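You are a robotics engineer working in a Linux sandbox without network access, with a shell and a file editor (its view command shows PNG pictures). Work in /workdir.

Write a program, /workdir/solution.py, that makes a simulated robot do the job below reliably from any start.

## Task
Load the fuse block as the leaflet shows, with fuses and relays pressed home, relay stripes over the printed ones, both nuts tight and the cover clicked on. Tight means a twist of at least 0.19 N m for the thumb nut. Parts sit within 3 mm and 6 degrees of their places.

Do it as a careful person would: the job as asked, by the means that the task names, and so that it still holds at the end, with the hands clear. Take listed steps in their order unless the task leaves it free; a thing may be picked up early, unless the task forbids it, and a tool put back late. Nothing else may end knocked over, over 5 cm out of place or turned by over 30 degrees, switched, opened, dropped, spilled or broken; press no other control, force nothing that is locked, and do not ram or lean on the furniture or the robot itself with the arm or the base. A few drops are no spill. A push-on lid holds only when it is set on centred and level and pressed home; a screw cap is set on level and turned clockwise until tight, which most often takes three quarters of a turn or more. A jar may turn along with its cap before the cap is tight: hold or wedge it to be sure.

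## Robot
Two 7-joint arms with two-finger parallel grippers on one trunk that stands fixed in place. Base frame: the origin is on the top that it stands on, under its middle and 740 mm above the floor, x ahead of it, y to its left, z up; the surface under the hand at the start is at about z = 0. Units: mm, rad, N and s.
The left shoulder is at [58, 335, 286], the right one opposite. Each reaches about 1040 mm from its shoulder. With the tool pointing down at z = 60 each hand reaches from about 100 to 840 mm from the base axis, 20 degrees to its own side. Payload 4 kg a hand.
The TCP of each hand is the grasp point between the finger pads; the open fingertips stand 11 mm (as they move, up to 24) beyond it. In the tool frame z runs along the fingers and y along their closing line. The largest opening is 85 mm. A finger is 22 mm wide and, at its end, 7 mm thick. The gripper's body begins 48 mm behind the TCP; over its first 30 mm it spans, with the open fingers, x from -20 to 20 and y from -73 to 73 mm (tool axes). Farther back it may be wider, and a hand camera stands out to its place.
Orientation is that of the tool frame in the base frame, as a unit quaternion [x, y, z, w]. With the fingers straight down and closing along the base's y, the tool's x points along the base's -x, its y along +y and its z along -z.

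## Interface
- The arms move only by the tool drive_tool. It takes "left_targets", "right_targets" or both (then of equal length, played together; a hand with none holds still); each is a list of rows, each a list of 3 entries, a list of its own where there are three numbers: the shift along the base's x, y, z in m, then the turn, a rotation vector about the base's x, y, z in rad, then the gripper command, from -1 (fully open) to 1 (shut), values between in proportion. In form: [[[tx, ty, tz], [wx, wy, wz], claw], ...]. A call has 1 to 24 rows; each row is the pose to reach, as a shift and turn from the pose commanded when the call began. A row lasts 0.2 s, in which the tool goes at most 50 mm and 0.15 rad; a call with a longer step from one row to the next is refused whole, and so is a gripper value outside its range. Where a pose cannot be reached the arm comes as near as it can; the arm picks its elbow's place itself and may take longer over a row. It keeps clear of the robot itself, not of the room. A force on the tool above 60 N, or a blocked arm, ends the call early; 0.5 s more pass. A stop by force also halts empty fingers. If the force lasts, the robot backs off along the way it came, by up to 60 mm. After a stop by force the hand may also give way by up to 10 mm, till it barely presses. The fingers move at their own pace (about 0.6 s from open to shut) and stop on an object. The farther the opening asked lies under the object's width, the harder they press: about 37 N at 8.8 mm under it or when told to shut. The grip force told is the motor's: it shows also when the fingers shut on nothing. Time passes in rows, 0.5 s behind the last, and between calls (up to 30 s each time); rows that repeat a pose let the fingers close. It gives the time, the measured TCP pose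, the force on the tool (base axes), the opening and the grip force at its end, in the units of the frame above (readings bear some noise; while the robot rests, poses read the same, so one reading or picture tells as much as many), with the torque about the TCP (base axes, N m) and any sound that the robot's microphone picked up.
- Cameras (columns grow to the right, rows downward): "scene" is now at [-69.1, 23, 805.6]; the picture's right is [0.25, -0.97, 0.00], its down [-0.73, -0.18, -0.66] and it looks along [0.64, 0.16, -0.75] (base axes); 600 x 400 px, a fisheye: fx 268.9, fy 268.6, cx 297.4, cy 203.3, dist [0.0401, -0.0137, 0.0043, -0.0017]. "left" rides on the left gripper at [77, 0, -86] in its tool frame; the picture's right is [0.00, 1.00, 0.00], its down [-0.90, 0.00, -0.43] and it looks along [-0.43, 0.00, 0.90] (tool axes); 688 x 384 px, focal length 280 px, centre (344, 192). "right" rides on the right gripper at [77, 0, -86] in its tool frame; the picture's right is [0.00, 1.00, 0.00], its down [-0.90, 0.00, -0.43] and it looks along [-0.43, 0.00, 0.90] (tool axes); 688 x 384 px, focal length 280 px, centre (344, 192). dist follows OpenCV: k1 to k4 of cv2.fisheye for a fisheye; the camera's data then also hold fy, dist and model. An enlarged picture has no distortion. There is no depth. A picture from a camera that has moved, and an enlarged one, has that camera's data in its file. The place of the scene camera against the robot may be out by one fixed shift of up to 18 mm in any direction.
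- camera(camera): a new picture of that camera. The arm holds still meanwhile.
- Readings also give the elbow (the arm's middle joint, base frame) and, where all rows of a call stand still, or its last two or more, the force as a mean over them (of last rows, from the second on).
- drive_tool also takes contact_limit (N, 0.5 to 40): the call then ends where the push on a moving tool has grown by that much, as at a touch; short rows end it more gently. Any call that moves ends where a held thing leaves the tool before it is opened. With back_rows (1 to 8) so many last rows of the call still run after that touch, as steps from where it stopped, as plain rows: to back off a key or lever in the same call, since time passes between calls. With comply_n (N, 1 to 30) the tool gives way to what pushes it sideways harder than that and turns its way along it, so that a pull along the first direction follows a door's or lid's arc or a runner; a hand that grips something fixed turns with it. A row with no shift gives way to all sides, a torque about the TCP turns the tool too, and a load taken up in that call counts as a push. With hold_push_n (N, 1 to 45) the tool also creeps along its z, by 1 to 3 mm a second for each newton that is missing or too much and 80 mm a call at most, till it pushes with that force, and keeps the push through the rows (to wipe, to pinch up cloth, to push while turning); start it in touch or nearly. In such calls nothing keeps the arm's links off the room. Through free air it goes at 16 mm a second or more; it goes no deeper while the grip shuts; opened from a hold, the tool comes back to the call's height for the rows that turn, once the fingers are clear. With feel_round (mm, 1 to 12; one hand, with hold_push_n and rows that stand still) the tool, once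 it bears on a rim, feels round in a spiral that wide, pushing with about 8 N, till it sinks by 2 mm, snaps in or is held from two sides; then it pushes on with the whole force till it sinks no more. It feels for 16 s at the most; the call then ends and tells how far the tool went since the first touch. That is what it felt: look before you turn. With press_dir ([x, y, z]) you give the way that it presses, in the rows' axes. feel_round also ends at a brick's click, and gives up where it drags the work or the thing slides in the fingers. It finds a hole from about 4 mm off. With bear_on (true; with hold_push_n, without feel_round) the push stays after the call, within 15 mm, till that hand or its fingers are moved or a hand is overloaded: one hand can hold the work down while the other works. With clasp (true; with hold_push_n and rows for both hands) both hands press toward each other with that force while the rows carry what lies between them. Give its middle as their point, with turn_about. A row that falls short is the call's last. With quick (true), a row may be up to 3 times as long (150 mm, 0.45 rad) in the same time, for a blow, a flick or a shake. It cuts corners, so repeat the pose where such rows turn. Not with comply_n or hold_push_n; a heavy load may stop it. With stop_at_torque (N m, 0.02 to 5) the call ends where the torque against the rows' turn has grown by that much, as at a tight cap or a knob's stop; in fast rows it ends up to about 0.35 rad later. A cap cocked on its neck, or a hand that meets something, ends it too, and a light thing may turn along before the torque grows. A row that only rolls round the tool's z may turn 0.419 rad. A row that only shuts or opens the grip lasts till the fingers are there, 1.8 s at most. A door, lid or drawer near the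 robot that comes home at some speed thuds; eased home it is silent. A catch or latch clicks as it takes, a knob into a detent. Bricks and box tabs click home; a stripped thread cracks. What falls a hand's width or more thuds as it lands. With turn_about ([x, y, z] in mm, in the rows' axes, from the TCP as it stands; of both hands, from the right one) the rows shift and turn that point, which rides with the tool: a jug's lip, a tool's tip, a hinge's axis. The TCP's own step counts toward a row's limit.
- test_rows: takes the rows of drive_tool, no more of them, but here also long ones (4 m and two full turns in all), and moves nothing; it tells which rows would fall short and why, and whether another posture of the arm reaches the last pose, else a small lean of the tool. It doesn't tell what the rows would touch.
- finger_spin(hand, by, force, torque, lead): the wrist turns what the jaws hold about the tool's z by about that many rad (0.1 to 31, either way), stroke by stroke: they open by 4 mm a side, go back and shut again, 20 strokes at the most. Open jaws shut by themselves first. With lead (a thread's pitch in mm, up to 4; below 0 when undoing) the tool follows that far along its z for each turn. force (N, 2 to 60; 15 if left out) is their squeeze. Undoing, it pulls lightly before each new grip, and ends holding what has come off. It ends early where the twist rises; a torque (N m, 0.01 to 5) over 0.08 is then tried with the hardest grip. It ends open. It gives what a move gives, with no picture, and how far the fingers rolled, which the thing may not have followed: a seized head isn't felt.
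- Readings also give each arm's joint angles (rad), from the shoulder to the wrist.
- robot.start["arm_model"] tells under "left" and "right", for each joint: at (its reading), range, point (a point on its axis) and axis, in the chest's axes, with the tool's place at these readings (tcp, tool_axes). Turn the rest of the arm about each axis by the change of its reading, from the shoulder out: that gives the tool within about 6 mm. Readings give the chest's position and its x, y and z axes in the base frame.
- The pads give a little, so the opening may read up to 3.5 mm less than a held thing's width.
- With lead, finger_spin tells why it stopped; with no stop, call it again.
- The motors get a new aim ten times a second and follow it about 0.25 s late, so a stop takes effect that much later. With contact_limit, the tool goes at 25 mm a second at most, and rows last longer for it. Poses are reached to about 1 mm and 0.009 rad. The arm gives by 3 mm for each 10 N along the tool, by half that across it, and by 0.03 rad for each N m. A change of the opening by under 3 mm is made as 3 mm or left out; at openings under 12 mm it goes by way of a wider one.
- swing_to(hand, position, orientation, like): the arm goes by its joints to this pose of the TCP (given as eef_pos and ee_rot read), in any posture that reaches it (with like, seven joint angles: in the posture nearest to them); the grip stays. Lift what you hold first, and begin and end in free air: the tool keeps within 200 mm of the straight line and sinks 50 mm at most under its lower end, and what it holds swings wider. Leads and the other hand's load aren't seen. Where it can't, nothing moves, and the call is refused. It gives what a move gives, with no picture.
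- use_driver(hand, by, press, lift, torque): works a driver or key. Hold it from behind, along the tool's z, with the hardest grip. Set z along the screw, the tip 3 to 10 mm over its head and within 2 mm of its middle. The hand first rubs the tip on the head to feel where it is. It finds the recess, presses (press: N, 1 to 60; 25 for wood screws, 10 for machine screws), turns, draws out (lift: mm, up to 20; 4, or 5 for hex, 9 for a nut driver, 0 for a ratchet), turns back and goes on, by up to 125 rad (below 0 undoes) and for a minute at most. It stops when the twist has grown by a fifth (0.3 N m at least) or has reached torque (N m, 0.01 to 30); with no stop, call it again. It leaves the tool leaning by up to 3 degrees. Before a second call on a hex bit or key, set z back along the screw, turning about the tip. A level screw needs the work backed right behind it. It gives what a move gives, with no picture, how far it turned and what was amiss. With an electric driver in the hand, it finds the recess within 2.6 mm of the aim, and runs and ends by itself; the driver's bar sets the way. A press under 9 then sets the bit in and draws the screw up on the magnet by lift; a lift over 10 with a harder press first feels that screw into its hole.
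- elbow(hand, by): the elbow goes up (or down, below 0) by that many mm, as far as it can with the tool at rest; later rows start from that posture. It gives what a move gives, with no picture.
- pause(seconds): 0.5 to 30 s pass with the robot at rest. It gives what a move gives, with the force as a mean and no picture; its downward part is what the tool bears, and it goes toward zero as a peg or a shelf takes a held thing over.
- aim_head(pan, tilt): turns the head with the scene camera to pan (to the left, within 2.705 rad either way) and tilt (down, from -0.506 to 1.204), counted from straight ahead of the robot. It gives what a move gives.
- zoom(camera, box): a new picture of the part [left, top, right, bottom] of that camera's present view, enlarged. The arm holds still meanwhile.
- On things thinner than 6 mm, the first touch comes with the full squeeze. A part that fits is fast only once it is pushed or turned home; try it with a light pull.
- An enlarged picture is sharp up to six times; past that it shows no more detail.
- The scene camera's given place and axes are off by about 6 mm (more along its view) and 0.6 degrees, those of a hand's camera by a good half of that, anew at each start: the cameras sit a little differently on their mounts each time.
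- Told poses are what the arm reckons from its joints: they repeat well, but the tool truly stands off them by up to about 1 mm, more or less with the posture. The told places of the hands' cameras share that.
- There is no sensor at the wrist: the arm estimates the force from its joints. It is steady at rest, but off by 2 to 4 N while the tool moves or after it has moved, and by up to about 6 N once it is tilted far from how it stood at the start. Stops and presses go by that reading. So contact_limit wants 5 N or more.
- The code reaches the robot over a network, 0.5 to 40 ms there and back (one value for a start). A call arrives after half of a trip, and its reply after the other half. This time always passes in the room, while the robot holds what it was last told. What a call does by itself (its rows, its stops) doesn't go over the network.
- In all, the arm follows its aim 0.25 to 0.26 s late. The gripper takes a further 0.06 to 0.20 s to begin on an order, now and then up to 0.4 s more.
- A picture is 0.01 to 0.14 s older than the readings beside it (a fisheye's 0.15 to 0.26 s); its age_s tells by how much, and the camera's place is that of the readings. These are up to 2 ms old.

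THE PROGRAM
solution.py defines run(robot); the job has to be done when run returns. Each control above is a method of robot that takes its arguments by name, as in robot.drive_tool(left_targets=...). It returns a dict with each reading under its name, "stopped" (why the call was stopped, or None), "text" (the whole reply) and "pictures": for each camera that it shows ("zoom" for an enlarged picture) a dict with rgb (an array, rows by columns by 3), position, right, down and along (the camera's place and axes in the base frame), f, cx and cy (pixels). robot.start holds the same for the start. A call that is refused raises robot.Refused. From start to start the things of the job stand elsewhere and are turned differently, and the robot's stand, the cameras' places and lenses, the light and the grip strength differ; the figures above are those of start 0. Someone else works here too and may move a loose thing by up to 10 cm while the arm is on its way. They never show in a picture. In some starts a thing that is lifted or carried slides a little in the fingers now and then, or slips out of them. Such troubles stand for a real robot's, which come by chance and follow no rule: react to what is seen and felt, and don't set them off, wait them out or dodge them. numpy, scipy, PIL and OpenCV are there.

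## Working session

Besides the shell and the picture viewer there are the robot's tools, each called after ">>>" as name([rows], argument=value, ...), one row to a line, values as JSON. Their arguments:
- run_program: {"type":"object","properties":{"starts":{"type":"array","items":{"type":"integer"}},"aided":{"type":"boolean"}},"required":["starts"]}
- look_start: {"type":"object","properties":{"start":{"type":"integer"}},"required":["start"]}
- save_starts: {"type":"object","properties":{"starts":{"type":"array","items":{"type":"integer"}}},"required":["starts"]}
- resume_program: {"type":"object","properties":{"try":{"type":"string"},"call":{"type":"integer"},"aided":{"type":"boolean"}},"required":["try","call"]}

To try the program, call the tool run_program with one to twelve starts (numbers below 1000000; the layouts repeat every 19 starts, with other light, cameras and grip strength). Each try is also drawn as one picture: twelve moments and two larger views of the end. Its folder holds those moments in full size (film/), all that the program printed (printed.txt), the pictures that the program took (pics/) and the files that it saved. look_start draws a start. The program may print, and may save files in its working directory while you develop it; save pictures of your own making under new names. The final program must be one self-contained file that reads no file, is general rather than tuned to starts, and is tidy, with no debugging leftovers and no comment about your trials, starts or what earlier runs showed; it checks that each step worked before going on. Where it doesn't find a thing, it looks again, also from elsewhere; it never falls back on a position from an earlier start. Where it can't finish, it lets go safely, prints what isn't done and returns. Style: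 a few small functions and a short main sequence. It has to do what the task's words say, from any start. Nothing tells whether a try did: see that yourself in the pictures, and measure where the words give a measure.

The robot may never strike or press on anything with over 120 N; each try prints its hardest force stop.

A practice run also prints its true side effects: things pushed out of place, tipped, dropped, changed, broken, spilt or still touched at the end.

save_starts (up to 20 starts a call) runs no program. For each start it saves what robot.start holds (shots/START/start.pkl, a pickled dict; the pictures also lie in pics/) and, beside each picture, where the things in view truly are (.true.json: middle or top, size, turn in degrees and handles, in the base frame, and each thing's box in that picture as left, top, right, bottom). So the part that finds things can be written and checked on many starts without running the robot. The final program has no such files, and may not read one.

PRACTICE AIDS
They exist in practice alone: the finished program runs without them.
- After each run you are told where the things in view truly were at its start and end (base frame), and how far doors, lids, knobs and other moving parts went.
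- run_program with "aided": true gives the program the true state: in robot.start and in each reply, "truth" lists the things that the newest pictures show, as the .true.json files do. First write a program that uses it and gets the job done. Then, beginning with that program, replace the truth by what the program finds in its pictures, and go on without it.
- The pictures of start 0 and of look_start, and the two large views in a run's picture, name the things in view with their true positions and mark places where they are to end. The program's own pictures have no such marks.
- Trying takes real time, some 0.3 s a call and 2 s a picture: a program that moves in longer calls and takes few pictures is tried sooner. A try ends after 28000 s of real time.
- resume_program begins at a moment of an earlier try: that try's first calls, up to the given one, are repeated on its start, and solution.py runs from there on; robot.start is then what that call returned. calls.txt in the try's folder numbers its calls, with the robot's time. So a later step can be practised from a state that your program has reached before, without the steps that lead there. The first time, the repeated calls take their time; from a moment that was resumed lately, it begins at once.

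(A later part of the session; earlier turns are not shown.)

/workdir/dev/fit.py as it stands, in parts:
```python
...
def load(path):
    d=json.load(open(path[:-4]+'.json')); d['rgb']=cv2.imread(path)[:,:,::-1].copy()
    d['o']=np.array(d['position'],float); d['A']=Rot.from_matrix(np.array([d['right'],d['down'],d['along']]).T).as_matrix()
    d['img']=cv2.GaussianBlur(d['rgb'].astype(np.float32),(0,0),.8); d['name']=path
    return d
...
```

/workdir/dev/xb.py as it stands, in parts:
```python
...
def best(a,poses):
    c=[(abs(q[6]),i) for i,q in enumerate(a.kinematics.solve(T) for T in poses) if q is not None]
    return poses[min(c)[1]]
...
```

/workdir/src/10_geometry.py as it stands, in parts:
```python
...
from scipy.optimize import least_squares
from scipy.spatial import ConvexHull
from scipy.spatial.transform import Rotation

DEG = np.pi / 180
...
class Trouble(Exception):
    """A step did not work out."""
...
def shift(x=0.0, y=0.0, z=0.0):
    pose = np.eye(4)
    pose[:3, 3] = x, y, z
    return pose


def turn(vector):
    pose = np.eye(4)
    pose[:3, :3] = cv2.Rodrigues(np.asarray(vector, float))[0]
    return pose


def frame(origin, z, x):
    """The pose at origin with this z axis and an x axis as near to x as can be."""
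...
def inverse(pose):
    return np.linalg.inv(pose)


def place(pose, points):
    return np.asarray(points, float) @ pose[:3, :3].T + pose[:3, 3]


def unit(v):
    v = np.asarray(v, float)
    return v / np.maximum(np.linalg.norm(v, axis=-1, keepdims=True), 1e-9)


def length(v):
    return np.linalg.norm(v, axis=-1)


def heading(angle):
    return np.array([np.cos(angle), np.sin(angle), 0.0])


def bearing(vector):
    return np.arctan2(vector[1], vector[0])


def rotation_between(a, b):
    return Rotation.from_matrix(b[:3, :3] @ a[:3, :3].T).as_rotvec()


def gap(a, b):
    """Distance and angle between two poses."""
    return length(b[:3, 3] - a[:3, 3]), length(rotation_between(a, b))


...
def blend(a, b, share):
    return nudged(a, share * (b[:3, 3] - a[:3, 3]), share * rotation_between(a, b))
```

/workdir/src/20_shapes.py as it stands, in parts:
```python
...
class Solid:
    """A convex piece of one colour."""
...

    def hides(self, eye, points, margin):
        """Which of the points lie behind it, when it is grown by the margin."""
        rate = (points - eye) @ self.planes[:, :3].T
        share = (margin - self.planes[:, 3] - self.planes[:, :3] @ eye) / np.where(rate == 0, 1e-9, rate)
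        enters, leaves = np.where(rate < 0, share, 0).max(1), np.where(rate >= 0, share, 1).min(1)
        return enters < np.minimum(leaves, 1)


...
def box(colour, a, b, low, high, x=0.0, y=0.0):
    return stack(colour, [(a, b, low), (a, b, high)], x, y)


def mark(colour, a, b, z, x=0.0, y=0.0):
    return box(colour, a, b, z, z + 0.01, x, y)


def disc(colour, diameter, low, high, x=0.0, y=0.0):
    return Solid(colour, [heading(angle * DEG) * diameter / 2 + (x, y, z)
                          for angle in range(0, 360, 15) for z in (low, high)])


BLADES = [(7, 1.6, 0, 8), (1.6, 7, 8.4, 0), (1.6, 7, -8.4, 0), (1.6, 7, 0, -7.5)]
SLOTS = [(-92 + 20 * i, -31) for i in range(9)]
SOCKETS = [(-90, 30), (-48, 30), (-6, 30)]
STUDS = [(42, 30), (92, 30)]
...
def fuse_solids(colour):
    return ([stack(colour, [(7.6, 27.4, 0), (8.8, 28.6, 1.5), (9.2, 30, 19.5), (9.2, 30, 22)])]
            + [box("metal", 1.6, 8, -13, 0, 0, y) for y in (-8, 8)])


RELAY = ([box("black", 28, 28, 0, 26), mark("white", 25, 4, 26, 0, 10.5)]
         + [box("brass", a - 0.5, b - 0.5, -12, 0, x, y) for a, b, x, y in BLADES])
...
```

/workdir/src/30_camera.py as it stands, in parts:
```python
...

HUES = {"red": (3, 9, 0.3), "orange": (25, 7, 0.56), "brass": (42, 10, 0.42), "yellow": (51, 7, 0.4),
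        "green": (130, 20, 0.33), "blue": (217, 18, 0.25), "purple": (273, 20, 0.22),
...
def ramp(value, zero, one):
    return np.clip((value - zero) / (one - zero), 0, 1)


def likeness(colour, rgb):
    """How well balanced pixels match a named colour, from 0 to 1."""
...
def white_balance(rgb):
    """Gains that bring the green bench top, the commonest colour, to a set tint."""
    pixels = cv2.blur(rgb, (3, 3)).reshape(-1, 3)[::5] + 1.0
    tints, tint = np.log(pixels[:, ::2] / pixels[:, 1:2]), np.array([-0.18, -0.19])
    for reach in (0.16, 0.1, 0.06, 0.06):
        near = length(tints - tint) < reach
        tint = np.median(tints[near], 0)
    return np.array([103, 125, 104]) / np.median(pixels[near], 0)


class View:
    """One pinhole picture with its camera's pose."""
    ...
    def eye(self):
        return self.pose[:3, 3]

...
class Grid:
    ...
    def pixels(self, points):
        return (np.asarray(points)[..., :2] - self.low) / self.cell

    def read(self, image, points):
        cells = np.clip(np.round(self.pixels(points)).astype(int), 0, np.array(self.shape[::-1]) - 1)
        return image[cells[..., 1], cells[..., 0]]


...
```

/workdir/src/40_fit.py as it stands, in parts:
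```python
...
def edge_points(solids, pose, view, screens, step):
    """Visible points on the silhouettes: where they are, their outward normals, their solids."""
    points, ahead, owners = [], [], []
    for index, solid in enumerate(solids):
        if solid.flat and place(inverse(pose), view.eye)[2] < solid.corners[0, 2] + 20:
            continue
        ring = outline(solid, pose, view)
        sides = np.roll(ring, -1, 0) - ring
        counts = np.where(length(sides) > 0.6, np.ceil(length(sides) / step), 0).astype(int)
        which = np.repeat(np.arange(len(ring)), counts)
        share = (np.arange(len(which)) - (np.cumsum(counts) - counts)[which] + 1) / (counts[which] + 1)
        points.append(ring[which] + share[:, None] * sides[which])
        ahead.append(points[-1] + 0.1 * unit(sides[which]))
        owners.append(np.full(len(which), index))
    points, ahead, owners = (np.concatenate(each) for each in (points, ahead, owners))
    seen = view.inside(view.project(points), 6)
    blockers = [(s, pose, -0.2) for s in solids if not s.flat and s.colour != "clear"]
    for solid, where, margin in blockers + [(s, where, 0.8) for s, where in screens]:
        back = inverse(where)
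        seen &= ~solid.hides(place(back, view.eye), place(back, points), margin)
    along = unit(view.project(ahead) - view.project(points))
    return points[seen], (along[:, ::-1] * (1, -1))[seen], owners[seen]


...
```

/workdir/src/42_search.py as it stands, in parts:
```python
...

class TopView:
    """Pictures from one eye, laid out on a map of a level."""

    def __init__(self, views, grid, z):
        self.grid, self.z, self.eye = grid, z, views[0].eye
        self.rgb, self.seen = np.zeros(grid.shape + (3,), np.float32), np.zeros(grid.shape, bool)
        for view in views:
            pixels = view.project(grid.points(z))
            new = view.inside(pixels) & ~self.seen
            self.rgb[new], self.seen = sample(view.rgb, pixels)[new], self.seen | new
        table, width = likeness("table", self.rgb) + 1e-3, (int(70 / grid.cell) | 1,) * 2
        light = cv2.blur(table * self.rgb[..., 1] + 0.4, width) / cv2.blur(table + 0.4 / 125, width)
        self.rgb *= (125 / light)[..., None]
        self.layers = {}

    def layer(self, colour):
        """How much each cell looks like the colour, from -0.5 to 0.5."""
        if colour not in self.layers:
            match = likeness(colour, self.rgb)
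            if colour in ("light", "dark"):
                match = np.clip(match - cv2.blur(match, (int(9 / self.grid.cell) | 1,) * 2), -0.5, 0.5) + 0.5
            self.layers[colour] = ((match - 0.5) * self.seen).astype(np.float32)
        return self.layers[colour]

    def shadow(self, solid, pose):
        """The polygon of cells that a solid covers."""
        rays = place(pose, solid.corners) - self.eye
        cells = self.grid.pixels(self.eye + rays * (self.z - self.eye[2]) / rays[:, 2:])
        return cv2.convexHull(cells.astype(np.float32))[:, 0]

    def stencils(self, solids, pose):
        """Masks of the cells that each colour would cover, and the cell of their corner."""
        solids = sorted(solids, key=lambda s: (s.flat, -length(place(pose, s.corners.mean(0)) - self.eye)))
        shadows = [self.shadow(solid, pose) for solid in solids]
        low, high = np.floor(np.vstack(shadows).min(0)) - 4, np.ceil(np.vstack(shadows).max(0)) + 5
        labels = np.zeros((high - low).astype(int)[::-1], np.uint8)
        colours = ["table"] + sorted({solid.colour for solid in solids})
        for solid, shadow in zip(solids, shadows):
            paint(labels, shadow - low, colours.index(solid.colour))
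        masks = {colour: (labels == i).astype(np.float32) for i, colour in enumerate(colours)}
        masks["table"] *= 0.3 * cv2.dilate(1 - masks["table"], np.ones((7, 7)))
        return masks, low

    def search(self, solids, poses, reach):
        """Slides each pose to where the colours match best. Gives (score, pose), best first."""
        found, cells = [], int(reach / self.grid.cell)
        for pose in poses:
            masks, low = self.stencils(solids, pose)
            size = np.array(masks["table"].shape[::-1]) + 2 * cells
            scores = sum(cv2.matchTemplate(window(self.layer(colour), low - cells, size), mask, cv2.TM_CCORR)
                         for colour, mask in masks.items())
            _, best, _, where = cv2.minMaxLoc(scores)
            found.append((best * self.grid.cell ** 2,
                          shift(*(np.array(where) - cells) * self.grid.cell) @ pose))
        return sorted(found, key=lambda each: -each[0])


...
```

View /workdir/pics/m.png

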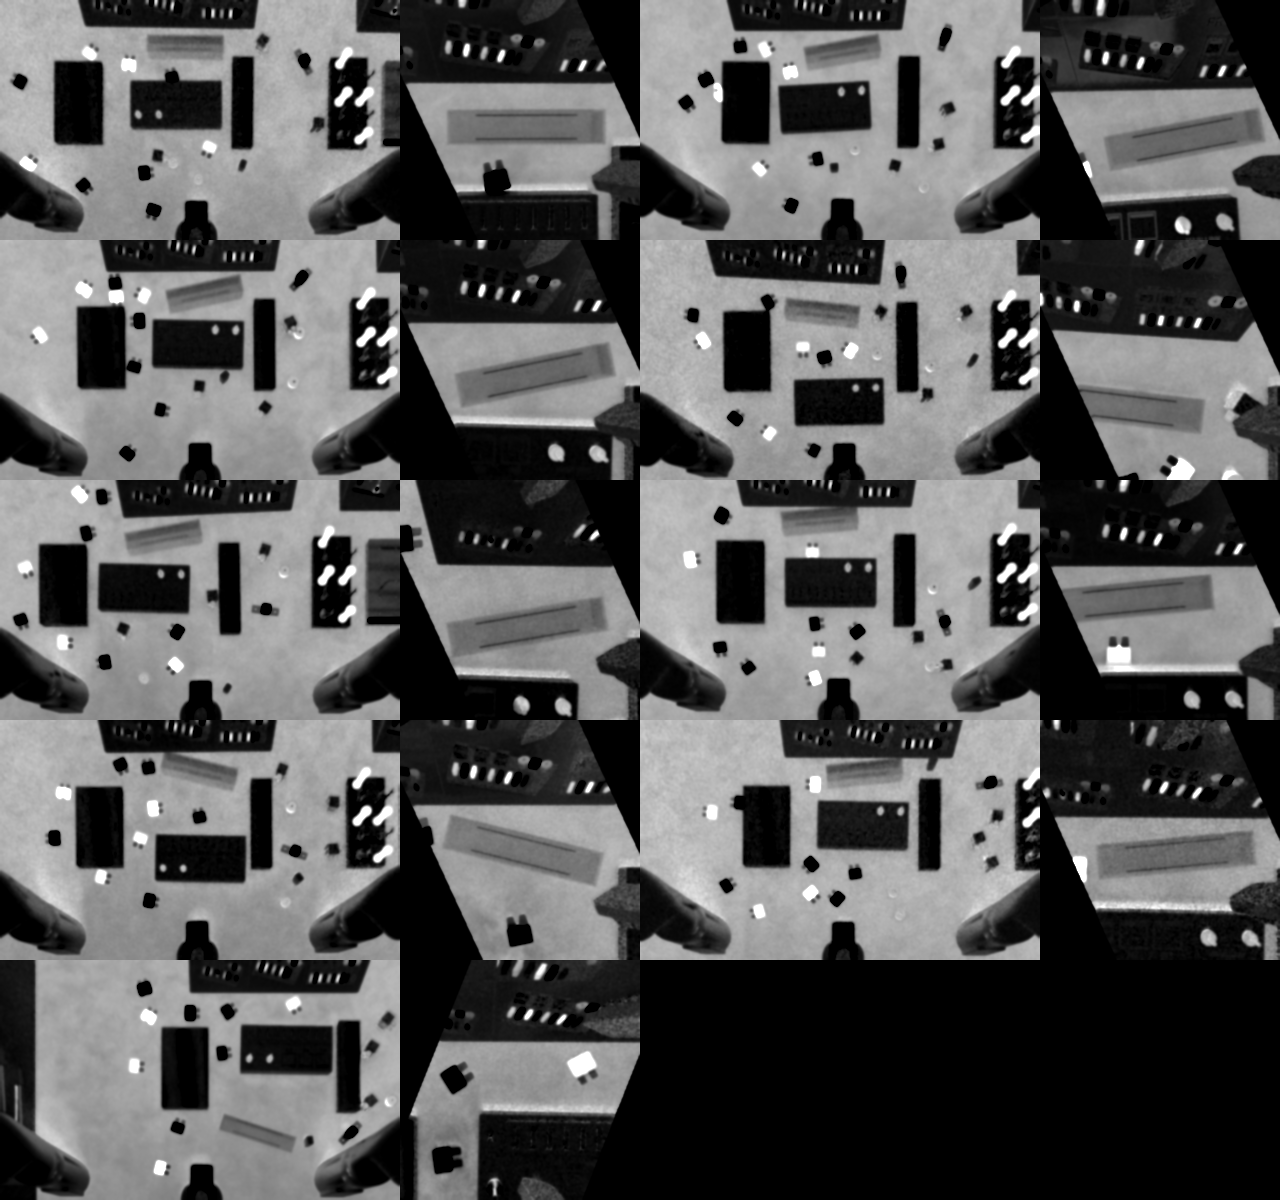

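```bash
cd /workdir; python3 - <<'E'
def sub(f,a,b):
    s=open(f).read(); assert s.count(a)==1,(f,a,s.count(a)); open(f,'w').write(s.replace(a,b))
sub('src/10_geometry.py','from scipy.spatial import ConvexHull\n','from scipy.spatial import ConvexHull\nfrom scipy.spatial.distance import cdist\n')
sub('src/30_camera.py','''    if colour in ("light", "dark"):
        return np.log(value + 10) * (1.5 if colour == "light" else -1.5)
    plain = ramp(saturation, 0.28, 0.18) * (1 - likeness("table", rgb))
    return plain * {"black": ramp(value, 135, 75), "white": ramp(value, 110, 190)}.get(colour, 1)
''','''    if colour in ("light", "dark"):
        return np.log(value + 10) * (1.5 if colour == "light" else -1.5)
    if colour in ("clear", "bare"):
        green = 2 - (rgb[..., 0] + rgb[..., 2]) / (rgb[..., 1] + 1)
        veiled = ramp(green, 0.32, 0.26) * ramp(value, 70, 100)
        return likeness("table", rgb) * (veiled if colour == "clear" else 1 - veiled)
    plain = ramp(saturation, 0.28, 0.18) * (1 - likeness("table", rgb))
    return plain * {"black": ramp(value, 135, 75), "white": ramp(value, 110, 190),
                    "grey": ramp(value, 50, 80) * ramp(value, 230, 190)}[colour]
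''')
sub('src/30_camera.py','''    return np.array([103, 125, 104]) / np.median(pixels[near], 0)''','''    return TABLE / np.median(pixels[near], 0)''')
sub('src/30_camera.py','''HUES = {''','''TABLE = np.array([103, 125, 104], np.float32)
HUES = {''')
sub('src/42_search.py','''        table, width = likeness("table", self.rgb) + 1e-3, (int(70 / grid.cell) | 1,) * 2
        light = cv2.blur(table * self.rgb[..., 1] + 0.4, width) / cv2.blur(table + 0.4 / 125, width)
        self.rgb *= (125 / light)[..., None]
        self.layers = {}
''','''        bare = np.dstack([likeness("bare", self.rgb) + 1e-3] * 3)
        self.rgb *= TABLE * self.blur(bare + 0.004, 70) / self.blur(bare * self.rgb + 0.004 * TABLE, 70)
        self.layers = {}

    def blur(self, image, width):
        return cv2.blur(image, (int(width / self.grid.cell) | 1,) * 2)
''')
sub('src/42_search.py','''cv2.blur(match, (int(9 / self.grid.cell) | 1,) * 2)''','''self.blur(match, 9)''')
sub('src/42_search.py','''        solids = sorted(solids, key=lambda s: (s.flat, -length(place(pose, s.corners.mean(0)) - self.eye)))
''','''        solids = [s for s in solids if s.colour and s.shows(pose, self.eye)]
        solids.sort(key=lambda s: (s.flat, -length(place(pose, s.corners.mean(0)) - self.eye)))
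''')
sub('src/42_search.py','''        """Slides each pose to where the colours match best. Gives (score, pose), best first."""''',
'''        """Slides each pose to where the colours match best. Gives the matches, best first."""''')
sub('src/42_search.py','''            found.append((best * self.grid.cell ** 2,
                          shift(*(np.array(where) - cells) * self.grid.cell) @ pose))
        return sorted(found, key=lambda each: -each[0])
''','''            share = 2 * best / sum(mask.sum() for mask in masks.values())
            found.append(Match(best * self.grid.cell ** 2, share,
                               shift(*(np.array(where) - cells) * self.grid.cell) @ pose))
        return sorted(found, key=lambda match: -match.score)
''')
sub('src/42_search.py','''class TopView:''','''Match = namedtuple("Match", "score share pose")


class TopView:''')
sub('src/20_shapes.py','''    def hides(self''','''    def shows(self, pose, eye):
        """A flat mark is seen only from above."""
        return not self.flat or place(inverse(pose), eye)[2] > self.corners[0, 2] + 20

    def hides(self''')
sub('src/40_fit.py','''        if solid.flat and place(inverse(pose), view.eye)[2] < solid.corners[0, 2] + 20:
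''','''        if not solid.shows(pose, view.eye):
''')
sub('src/40_fit.py','''    points, ahead, owners = [], [], []
''','''    points, ahead, owners = [], [], []
''')
E
cat > src/25_job.py <<'E'
# ---------------------------------------------------------------- the job

class Kind:
    """A sort of part.

    rests are its axes that may point up while it lies loose, turns the angles at which it fits
    its seat, and tips the level on it down to which the fingers reach when they seat it. Once it
    is within mouth of its seat it has found its way in.
    """

    def __init__(self, solids, rests, turns, tips, mouth, clicks):
        self.solids, self.rests, self.turns = solids, rests, turns
        self.tips, self.mouth, self.clicks = tips, mouth, clicks
        self.corners = np.vstack([solid.corners for solid in solids])
        self.middle = solids[0].corners.mean(0)
        self.size = np.ptp(self.corners, axis=0).max()


Step = namedtuple("Step", "name kind seat")

FUSE_ORDER = ["yellow", "red", "green", "blue", "yellow", "orange", "green", "red", "blue"]
FUSE = {colour: Kind(fuse_solids(colour), (X, Y, Z, -Z), (0, 180), 11, 10, True) for colour in FUSE_ORDER}
RELAY = Kind(RELAY_SOLIDS, (X, Y, Z, -X, -Y, -Z), (0,), 14, 10, True)
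LINK = Kind(LINK_SOLIDS, (Z, Y, -Z), (0, 180), 4, 8, False)
NUT = Kind(NUT_SOLIDS, (Z, X), (0, 90, 180, 270), 4, 4, False)
PULLER = Kind(PULLER_SOLIDS, (Z, X, Y, -Z), (0, 180), 24, 6, False)
COVER = Kind(COVER_SOLIDS, (Z,), (0, 180), 12, 5, True)

STAGES = [
    [Step(f"{colour} fuse {i + 1}", FUSE[colour], shift(*SLOTS[i], 22.5))
     for i, colour in enumerate(FUSE_ORDER)],
    [Step(f"relay {i + 1}", RELAY, shift(*at, 20)) for i, at in enumerate(SOCKETS)],
    [Step("main link", LINK, shift(*np.mean(STUDS, 0), 28))],
    [Step(f"nut {i + 1}", NUT, shift(*at, 36)) for i, at in enumerate(STUDS)],
    [Step("fuse puller", PULLER, shift(98, -31, 7))],
    [Step("cover", COVER, shift(-12, -31, 20))],
]


E
python3 - <<'E'
s=open('/workdir/src/20_shapes.py').read()
i=s.index('RELAY = (')
s=s[:i]+'''RELAY_SOLIDS = ([box("black", 28, 28, 0, 26), mark("white", 25, 4, 26, 0, 10.5)]
                + [box("brass", a - 0.5, b - 0.5, -12, 0, x, y) for a, b, x, y in BLADES])
LINK_SOLIDS = [box("purple", 18, 18, 2, 15), box("metal", 68, 18, 0, 2)]
NUT_SOLIDS = [disc("brass", 26, 0, 14), disc("dark", 6.3, 14, 14.01)]
PULLER_SOLIDS = [box("white", 12, 18, 13, 38), box("white", 8.8, 15.6, 0, 13)]
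COVER_SOLIDS = [box("clear", 187, 41, 0, 30)] + [mark("dark", 120, 1.6, 30.4, 0, y) for y in (-14, 14)]


'''
open('/workdir/src/20_shapes.py','w').write(s)
E
cat > src/50_arm.py <<'E'
# ---------------------------------------------------------------- arms

CAMERA = frame((77, 0, -86), (-0.43, 0, 0.903), Y)    # in the tool frame
PICTURE, FOCAL = np.array([688.0, 384.0]), 280.0
WRIST = 310.0                                         # from the wrist joint to the TCP
CRUISE = 105.0                                        # a height above all that stands on the table


def fingertip(opening):
    """How far the fingertips stand beyond the TCP."""
    return np.sqrt(57.15 ** 2 - (opening / 2 - 4.9) ** 2) - 32.6


def finger_solids(opening):
    """The two fingers, in the tool frame."""
    half, tip = opening / 2, fingertip(opening)
    levels = [(11, 0, 7, 0), (11, 0, 15, 22), (13, 0, 22, 40), (19, 0, 40, 70)]
    return [Solid(None, [(i * x, side * (half + y), tip - back) for x, inner, outer, back in pair
                         for i in (-1, 1) for y in (inner, outer)])
            for side in (-1, 1) for pair in (levels[:3], levels[2:])]


def hand_balls(opening):
    """Balls (x, y, z, radius) that fill the hand, in the tool frame."""
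    half, tip = opening / 2, fingertip(opening)
    links = [(0, side * y, z, r) for side in (1, -1) for y, z, r in (
        (half + 3, tip - 8, 5), (half + 8, tip - 42, 14), (half * 0.7 + 26, tip - 56, 14),
        (half * 0.3 + 46, -62, 15))]
    body = [(0, 0, z, r) for z, r in ((-72, 30), (-105, 42), (-150, 44), (-200, 46), (-255, 48))]
    fittings = [(83, 0, -98, 23), (-43, 0, -108, 26), (60, 25, -162, 27), (60, -25, -162, 27)]
    return np.array(links + body + fittings, float)


def balls(points, radius):
    return np.column_stack([points, np.full(len(points), float(radius))])


def moved(pose, spheres):
    return np.column_stack([place(pose, spheres[:, :3]), spheres[:, 3]])


def separation(some, others):
    return (cdist(some[:, :3], others[:, :3]) - some[:, 3:] - others[:, 3]).min()


def lowest(spheres):
    return (spheres[:, 2] - spheres[:, 3]).min()


MAST = np.vstack([balls(np.linspace((-45, 0, 80), (-45, 0, 700), 20), 25),
                  [(-8, 0, 15, 55), (-10, 0, 90, 50), (-50, 0, 790, 100)]])


class Kinematics:
    """Forward and inverse kinematics of one arm, from the robot's own arm model."""

    def __init__(self, start, name):
        model = start["arm_model"][name]
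        chest = frame(start["chest position"], start["chest axes"][2], np.array(start["chest axes"][0]))
        self.zero, self.range = np.array(model["at"]), np.array(model["range"])
        self.points = place(chest, model["point"])
        self.axes = unit(np.array(model["axis"]) @ chest[:3, :3].T)
        self.tool = chest @ frame(model["tcp"], model["tool_axes"][2], np.array(model["tool_axes"][0]))
        self.foot = self.points[0] * (1, 1, 0)
        self.shoulder = self.foot + Z * self.points[1, 2]

    def forward(self, joints):
        """The tool's pose, and each joint's point and axis."""
        chain, points, axes = np.eye(4), [], []
        for point, axis, angle in zip(self.points, self.axes, joints - self.zero):
            points.append(chain[:3, :3] @ point + chain[:3, 3])
            axes.append(chain[:3, :3] @ axis)
            link = turn(axis * angle)
            link[:3, 3] = point - link[:3, :3] @ point
            chain = chain @ link
        return chain @ self.tool, np.array(points), np.array(axes)

    def solve(self, pose):
        """Joint angles for a tool pose with the elbow up, or None."""
        out = pose[:3, 3] - WRIST * pose[:3, 2] - self.shoulder
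        if not 250 < length(out) < 722:
            return None
        joints, free = np.array([self.axes[0, 2] * bearing(out), 0.5, 0, 1.7, 0, 1, 0]), [0, 1, 3, 4, 5, 6]
        for _ in range(30):
            tool, points, axes = self.forward(joints)
            error = np.append((pose[:3, 3] - tool[:3, 3]) / 300, rotation_between(tool, pose))
            if np.abs(error).max() < 5e-4:
                return self.within_range(joints)
            jacobian = np.vstack([np.cross(axes, tool[:3, 3] - points).T / 300, axes.T])[:, free]
            step = jacobian.T @ np.linalg.solve(jacobian @ jacobian.T + 1e-3 * np.eye(6), error)
            joints[free] += step * min(1, 0.6 / np.abs(step).max())
        return None

    def within_range(self, joints):
        if joints[5] < 0:
            joints = joints * (1, 1, 1, 1, 1, -1, 1) + (0, 0, 0, 0, np.pi, 0, np.pi)
        joints = (joints + np.pi) % (2 * np.pi) - np.pi
        fits = (joints > self.range[:, 0] + 0.04).all() and (joints < self.range[:, 1] - 0.04).all()
        return joints if fits and joints[3] > 0 and joints[5] > 0.15 else None

    def body(self, joints, hand):
        """Balls that fill the column, the limbs and the hand."""
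        tool, points, _ = self.forward(joints)
        column = balls(np.linspace(self.foot, self.shoulder, 9), 48)
        limbs = balls(np.vstack(np.linspace(points[[1, 3]], points[[3, 5]], 8)), 55)
        return column, limbs, moved(tool, hand)


class Hand:
    """Drives one hand along lines and takes its pictures."""

    def __init__(self, robot, name, readings):
        self.robot, self.name, self.readings = robot, name, readings
        self.aim, self.width, self.correction = self.pose, 85.0, np.eye(4)
        self.gains = white_balance(robot.start["pictures"][name]["rgb"])

    def reading(self, key):
        return np.array(self.readings[f"{self.name}_{key}"], float)

    @property
    def pose(self):
        return shift(*self.reading("eef_pos")) @ turn(Rotation.from_quat(self.reading("ee_rot")).as_rotvec())

    @property
    def opening(self):
        return float(self.reading("opening"))

    def fingers(self):
        return [(solid, self.pose) for solid in finger_solids(self.opening)]

    def call(self, control, **arguments):
        try:
            reply = getattr(self.robot, control)(**arguments)
        except self.robot.Refused as refusal:
            raise Trouble(str(refusal)) from refusal
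        self.readings.update(reply)
        note_call(self, control, reply)  #dev
        return reply

    def play(self, poses, **options):
        """Runs through the poses, a row each. Gives the reply of the last call."""
        claw = float(np.clip(1 - self.width / 42.5, -1, 1))
        for first in range(0, len(poses), 24):
            part = poses[first:first + 24]
            rows = [[((pose - self.aim)[:3, 3] / 1000).round(5).tolist(),
                     rotation_between(self.aim, pose).tolist(), claw] for pose in part]
            reply = self.call("drive_tool", **{self.name + "_targets": rows}, **options)
            distance, angle = gap(part[-1], self.pose)
            if reply["stopped"] or distance > 15 or angle > 0.08:
                self.aim = self.pose
                break
            unloaded = length(self.reading("ft_force")) < 6 and gap(self.aim, part[-1])[0] > 1
            self.aim = blend(part[-1], self.pose, 0.3 if unloaded else 0)
        return reply

    def line(self, target, step=30.0, swing=0.12, rest=0, **options):
        """A straight move, in rows of at most step mm and swing rad."""
        distance, angle = gap(self.aim, target)
        count = int(max(distance / step, angle / swing)) + 1
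        poses = [blend(self.aim, target, (i + 1) / count) for i in range(count)]
        return self.play(poses + [target] * rest, **options)

    def settle(self, target):
        """A straight move whose last small miss is made up for."""
        self.line(target, step=15, rest=1)
        for _ in range(3):
            distance, angle = gap(self.pose, target)
            if distance < 0.15 and angle < 0.003 or distance > 5:
                break
            self.aim = self.pose
            self.line(target, rest=1)
        self.aim = self.pose

    def grip(self, width):
        """Sets the fingers and gives the opening that they come to."""
        self.width = min(width, 85.0)
        self.play([self.aim] * 3)
        return self.opening

    def look(self, point, span):
        """An enlarged picture about the point, some span mm high."""
        q = place(inverse(self.pose @ CAMERA), point)
        half = PICTURE / 2 / np.clip(PICTURE[1] * q[2] / FOCAL / span, 1.0, 6.0)
        middle = np.clip(PICTURE / 2 + FOCAL * q[:2] / q[2], half, PICTURE - half)
        reply = self.call("zoom", camera=self.name, box=np.append(middle - half, middle + half).tolist())
        return View(reply["pictures"]["zoom"], self.gains, self.correction)


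class Arm(Hand):
    """A hand that also finds clear ways over the bench."""

    def __init__(self, robot, name, readings):
        super().__init__(robot, name, readings)
        self.kinematics, self.side = Kinematics(robot.start, name), 1 if name == "left" else -1
        self.other, self.room, self.load = None, MAST, np.zeros((0, 4))
        self.parking = frame((300, self.side * 560, 320), -Z, heading(-0.5 * self.side))
        self.parked = self.kinematics.solve(self.parking)

    @property
    def joints(self):
        return self.reading("joint angles")

    @property
    def shape(self):
        return np.vstack([hand_balls(self.opening), self.load])

    def clearance(self, joints, shape, rival):
        """The least gap to the room, to its own column and to the other arm in the rival posture."""
        column, limbs, hand = self.kinematics.body(joints, shape)
        others = np.vstack([self.room, *self.other.kinematics.body(rival, hand_balls(self.other.opening))])
        return min(separation(np.vstack([limbs, hand]), others), separation(hand, column))

    def posture(self, pose, shape, rival=None):
        """Joint angles for the pose, or None if it is out of reach or in the way of something."""
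        joints = self.kinematics.solve(pose)
        rival = self.other.parked if rival is None else rival
        return joints if joints is not None and self.clearance(joints, shape, rival) > 4 else None

    def reaches(self, pose, shape):
        """Whether it can come down to the pose from above."""
        return all(self.posture(each, shape) is not None for each in (pose, raised(pose, shape)))

    def route(self, start, end):
        """A clear path of joint angles between two poses that are high enough, or None."""
        shape, rival = self.shape, self.other.joints
        first, last = self.kinematics.solve(start), self.kinematics.solve(end)
        if last is None:
            return None
        first = self.joints if first is None or np.abs(first - self.joints).max() > 1.5 else first
        least = min(20, *(self.clearance(joints, shape, rival) - 2 for joints in (first, last)))
        aloft = [np.array([joints[0], 0.2, 0, 1.6, 0, 1.3, joints[6]]) for joints in (first, last)]
        for stops in ([], aloft[:1], aloft[1:], aloft):
            path = joint_path([first, *stops, last])
            if all(self.clearance(joints, shape, rival) > least
                   and lowest(self.kinematics.body(joints, shape)[2]) > CRUISE - 15 for joints in path[::3]):
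                return path
        return None

    def travel(self, pose):
        """Goes to the pose: straight up, on by the joints, and straight down."""
        for height in (CRUISE, CRUISE + 50, CRUISE + 120):
            start, end = raised(self.aim, self.shape, height), raised(pose, self.shape, height)
            path = self.route(start, end)
            if path is not None:
                break
        else:
            raise Trouble("no clear way")
        if gap(self.aim, start)[0] > 2:
            self.line(start)
        self.follow(path)
        self.line(pose)
        if gap(self.pose, pose)[0] > 6:
            raise Trouble("the arm fell short")

    def follow(self, path):
        """A move along a path of joint angles, ending in its last posture."""
        poses = [self.kinematics.forward(joints)[0] for joints in path]
        rows, last = [], self.aim
        for pose, later in zip(poses[1:], poses[2:] + [None]):
            if later is None or gap(last, later)[0] > 45 or gap(last, later)[1] > 0.14:
                rows.append(pose)
                last = pose
        if gap(self.aim, rows[0])[0] > 48 or gap(self.aim, rows[0])[1] > 0.145:
            self.line(poses[0])
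        self.play(rows)
        if np.abs(self.joints - path[-1]).max() > 0.3 or gap(self.pose, poses[-1])[0] > 15:
            note("swing", self.name, self.joints, path[-1], gap(self.pose, poses[-1]))  #dev
            self.call("swing_to", hand=self.name, position=poses[-1][:3, 3].tolist(), like=path[-1].tolist(),
                      orientation=Rotation.from_matrix(poses[-1][:3, :3]).as_quat().tolist())
            self.aim = self.pose

    def park(self):
        if gap(self.pose, self.parking)[0] > 10:
            self.travel(self.parking)

    def viewpoint(self, target, distance, slants=(5, 20, 35), side=None):
        """A pose from which the camera sees the target: near to this posture, or from that side."""
        for slant in slants:
            options = []
            for azimuth in np.arange(0, 360, 30) * DEG:
                back = heading(azimuth) * np.sin(slant * DEG) + Z * np.cos(slant * DEG)
                pose = frame(target + distance * back, -back, np.cross(heading(azimuth), Z)) @ inverse(CAMERA)
                joints = self.posture(pose, self.shape)
                if joints is not None:
                    cost = length(joints - self.joints) if side is None else -np.cos(azimuth - side)
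                    options.append((cost, azimuth, pose))
            if options:
                return min(options)[2]
        return None


def raised(pose, shape, height=CRUISE):
    """The pose, lifted till all of the hand is at that height at least."""
    return shift(z=max(0.0, height - lowest(moved(pose, shape)))) @ pose


def joint_path(stops):
    return np.vstack([np.linspace(a, b, int(np.abs(b - a).max() / 0.015) + 2)
                      for a, b in zip(stops, stops[1:])])


E
sed -n 1,12p runs/021_start0/calls.txt; grep -n "zoom" runs/021_start0/calls.txt | head -3; python3 - <<'E'
import pickle
s=pickle.load(open('/workdir/shots/0/start.pkl','rb')); print(s.keys()); print(s['text'][:1500])
E
```

```text
1 5.0 s drive_tool
2 6.7 s swing_to
3 7.4 s drive_tool
4 12.3 s drive_tool
5 13.0 s drive_tool
6 17.4 s drive_tool
7 19.4 s swing_to
8 20.1 s drive_tool
9 20.1 s zoom
10 25.5 s drive_tool
11 29.4 s drive_tool
12 32.7 s swing_to
9:9 20.1 s zoom
14:14 33.5 s zoom
19:19 45.9 s zoom
dict_keys(['stopped', 'text', 'time_s', 'left_eef_pos', 'left_ee_rot', 'left_ft_force', 'left_moment', 'left_opening', 'left_finger_force', 'left_joint angles', 'left_elbow', 'right_eef_pos', 'right_ee_rot', 'right_ft_force', 'right_moment', 'right_opening', 'right_finger_force', 'right_joint angles', 'right_elbow', 'chest position', 'chest axes', 'head pan, tilt', 'pictures', 'arm_model'])
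time_s: 0.0
left_eef_pos: [494.6, 226.7, 289.6]
left_ee_rot: [-0.003, 1.0, -0.003, -0.002]
left_ft_force: [0.0, 0.0, 0.0]
left_moment: [0.0, 0.0, 0.0]
left_opening: 85.1
left_finger_force: 0.1
left_joint angles: [-0.401, 0.541, -1.037, 1.461, 0.461, 1.401, 2.489]
left_elbow: [252.0, 421.0, 649.1]
right_eef_pos: [435.1, -148.2, 244.2]
right_ee_rot: [0.0, 1.0, -0.001, 0.0]
right_ft_force: [0.0, 0.0, 0.0]
right_moment: [0.0, 0.0, 0.0]
right_opening: 85.1
right_finger_force: 0.1
right_joint angles: [-0.021, 0.394, -0.658, 1.669, 0.26, 1.168, 2.44]
right_elbow: [218.1, -339.9, 676.0]
chest position: [0.1, -0.1, 285.9]
chest axes: [[1.0, 0.0, 0.0], [0.0, 1.0, 0.0], [0.0, 0.0, 1.0]]
head pan, tilt: [0.248, 0.852]
```

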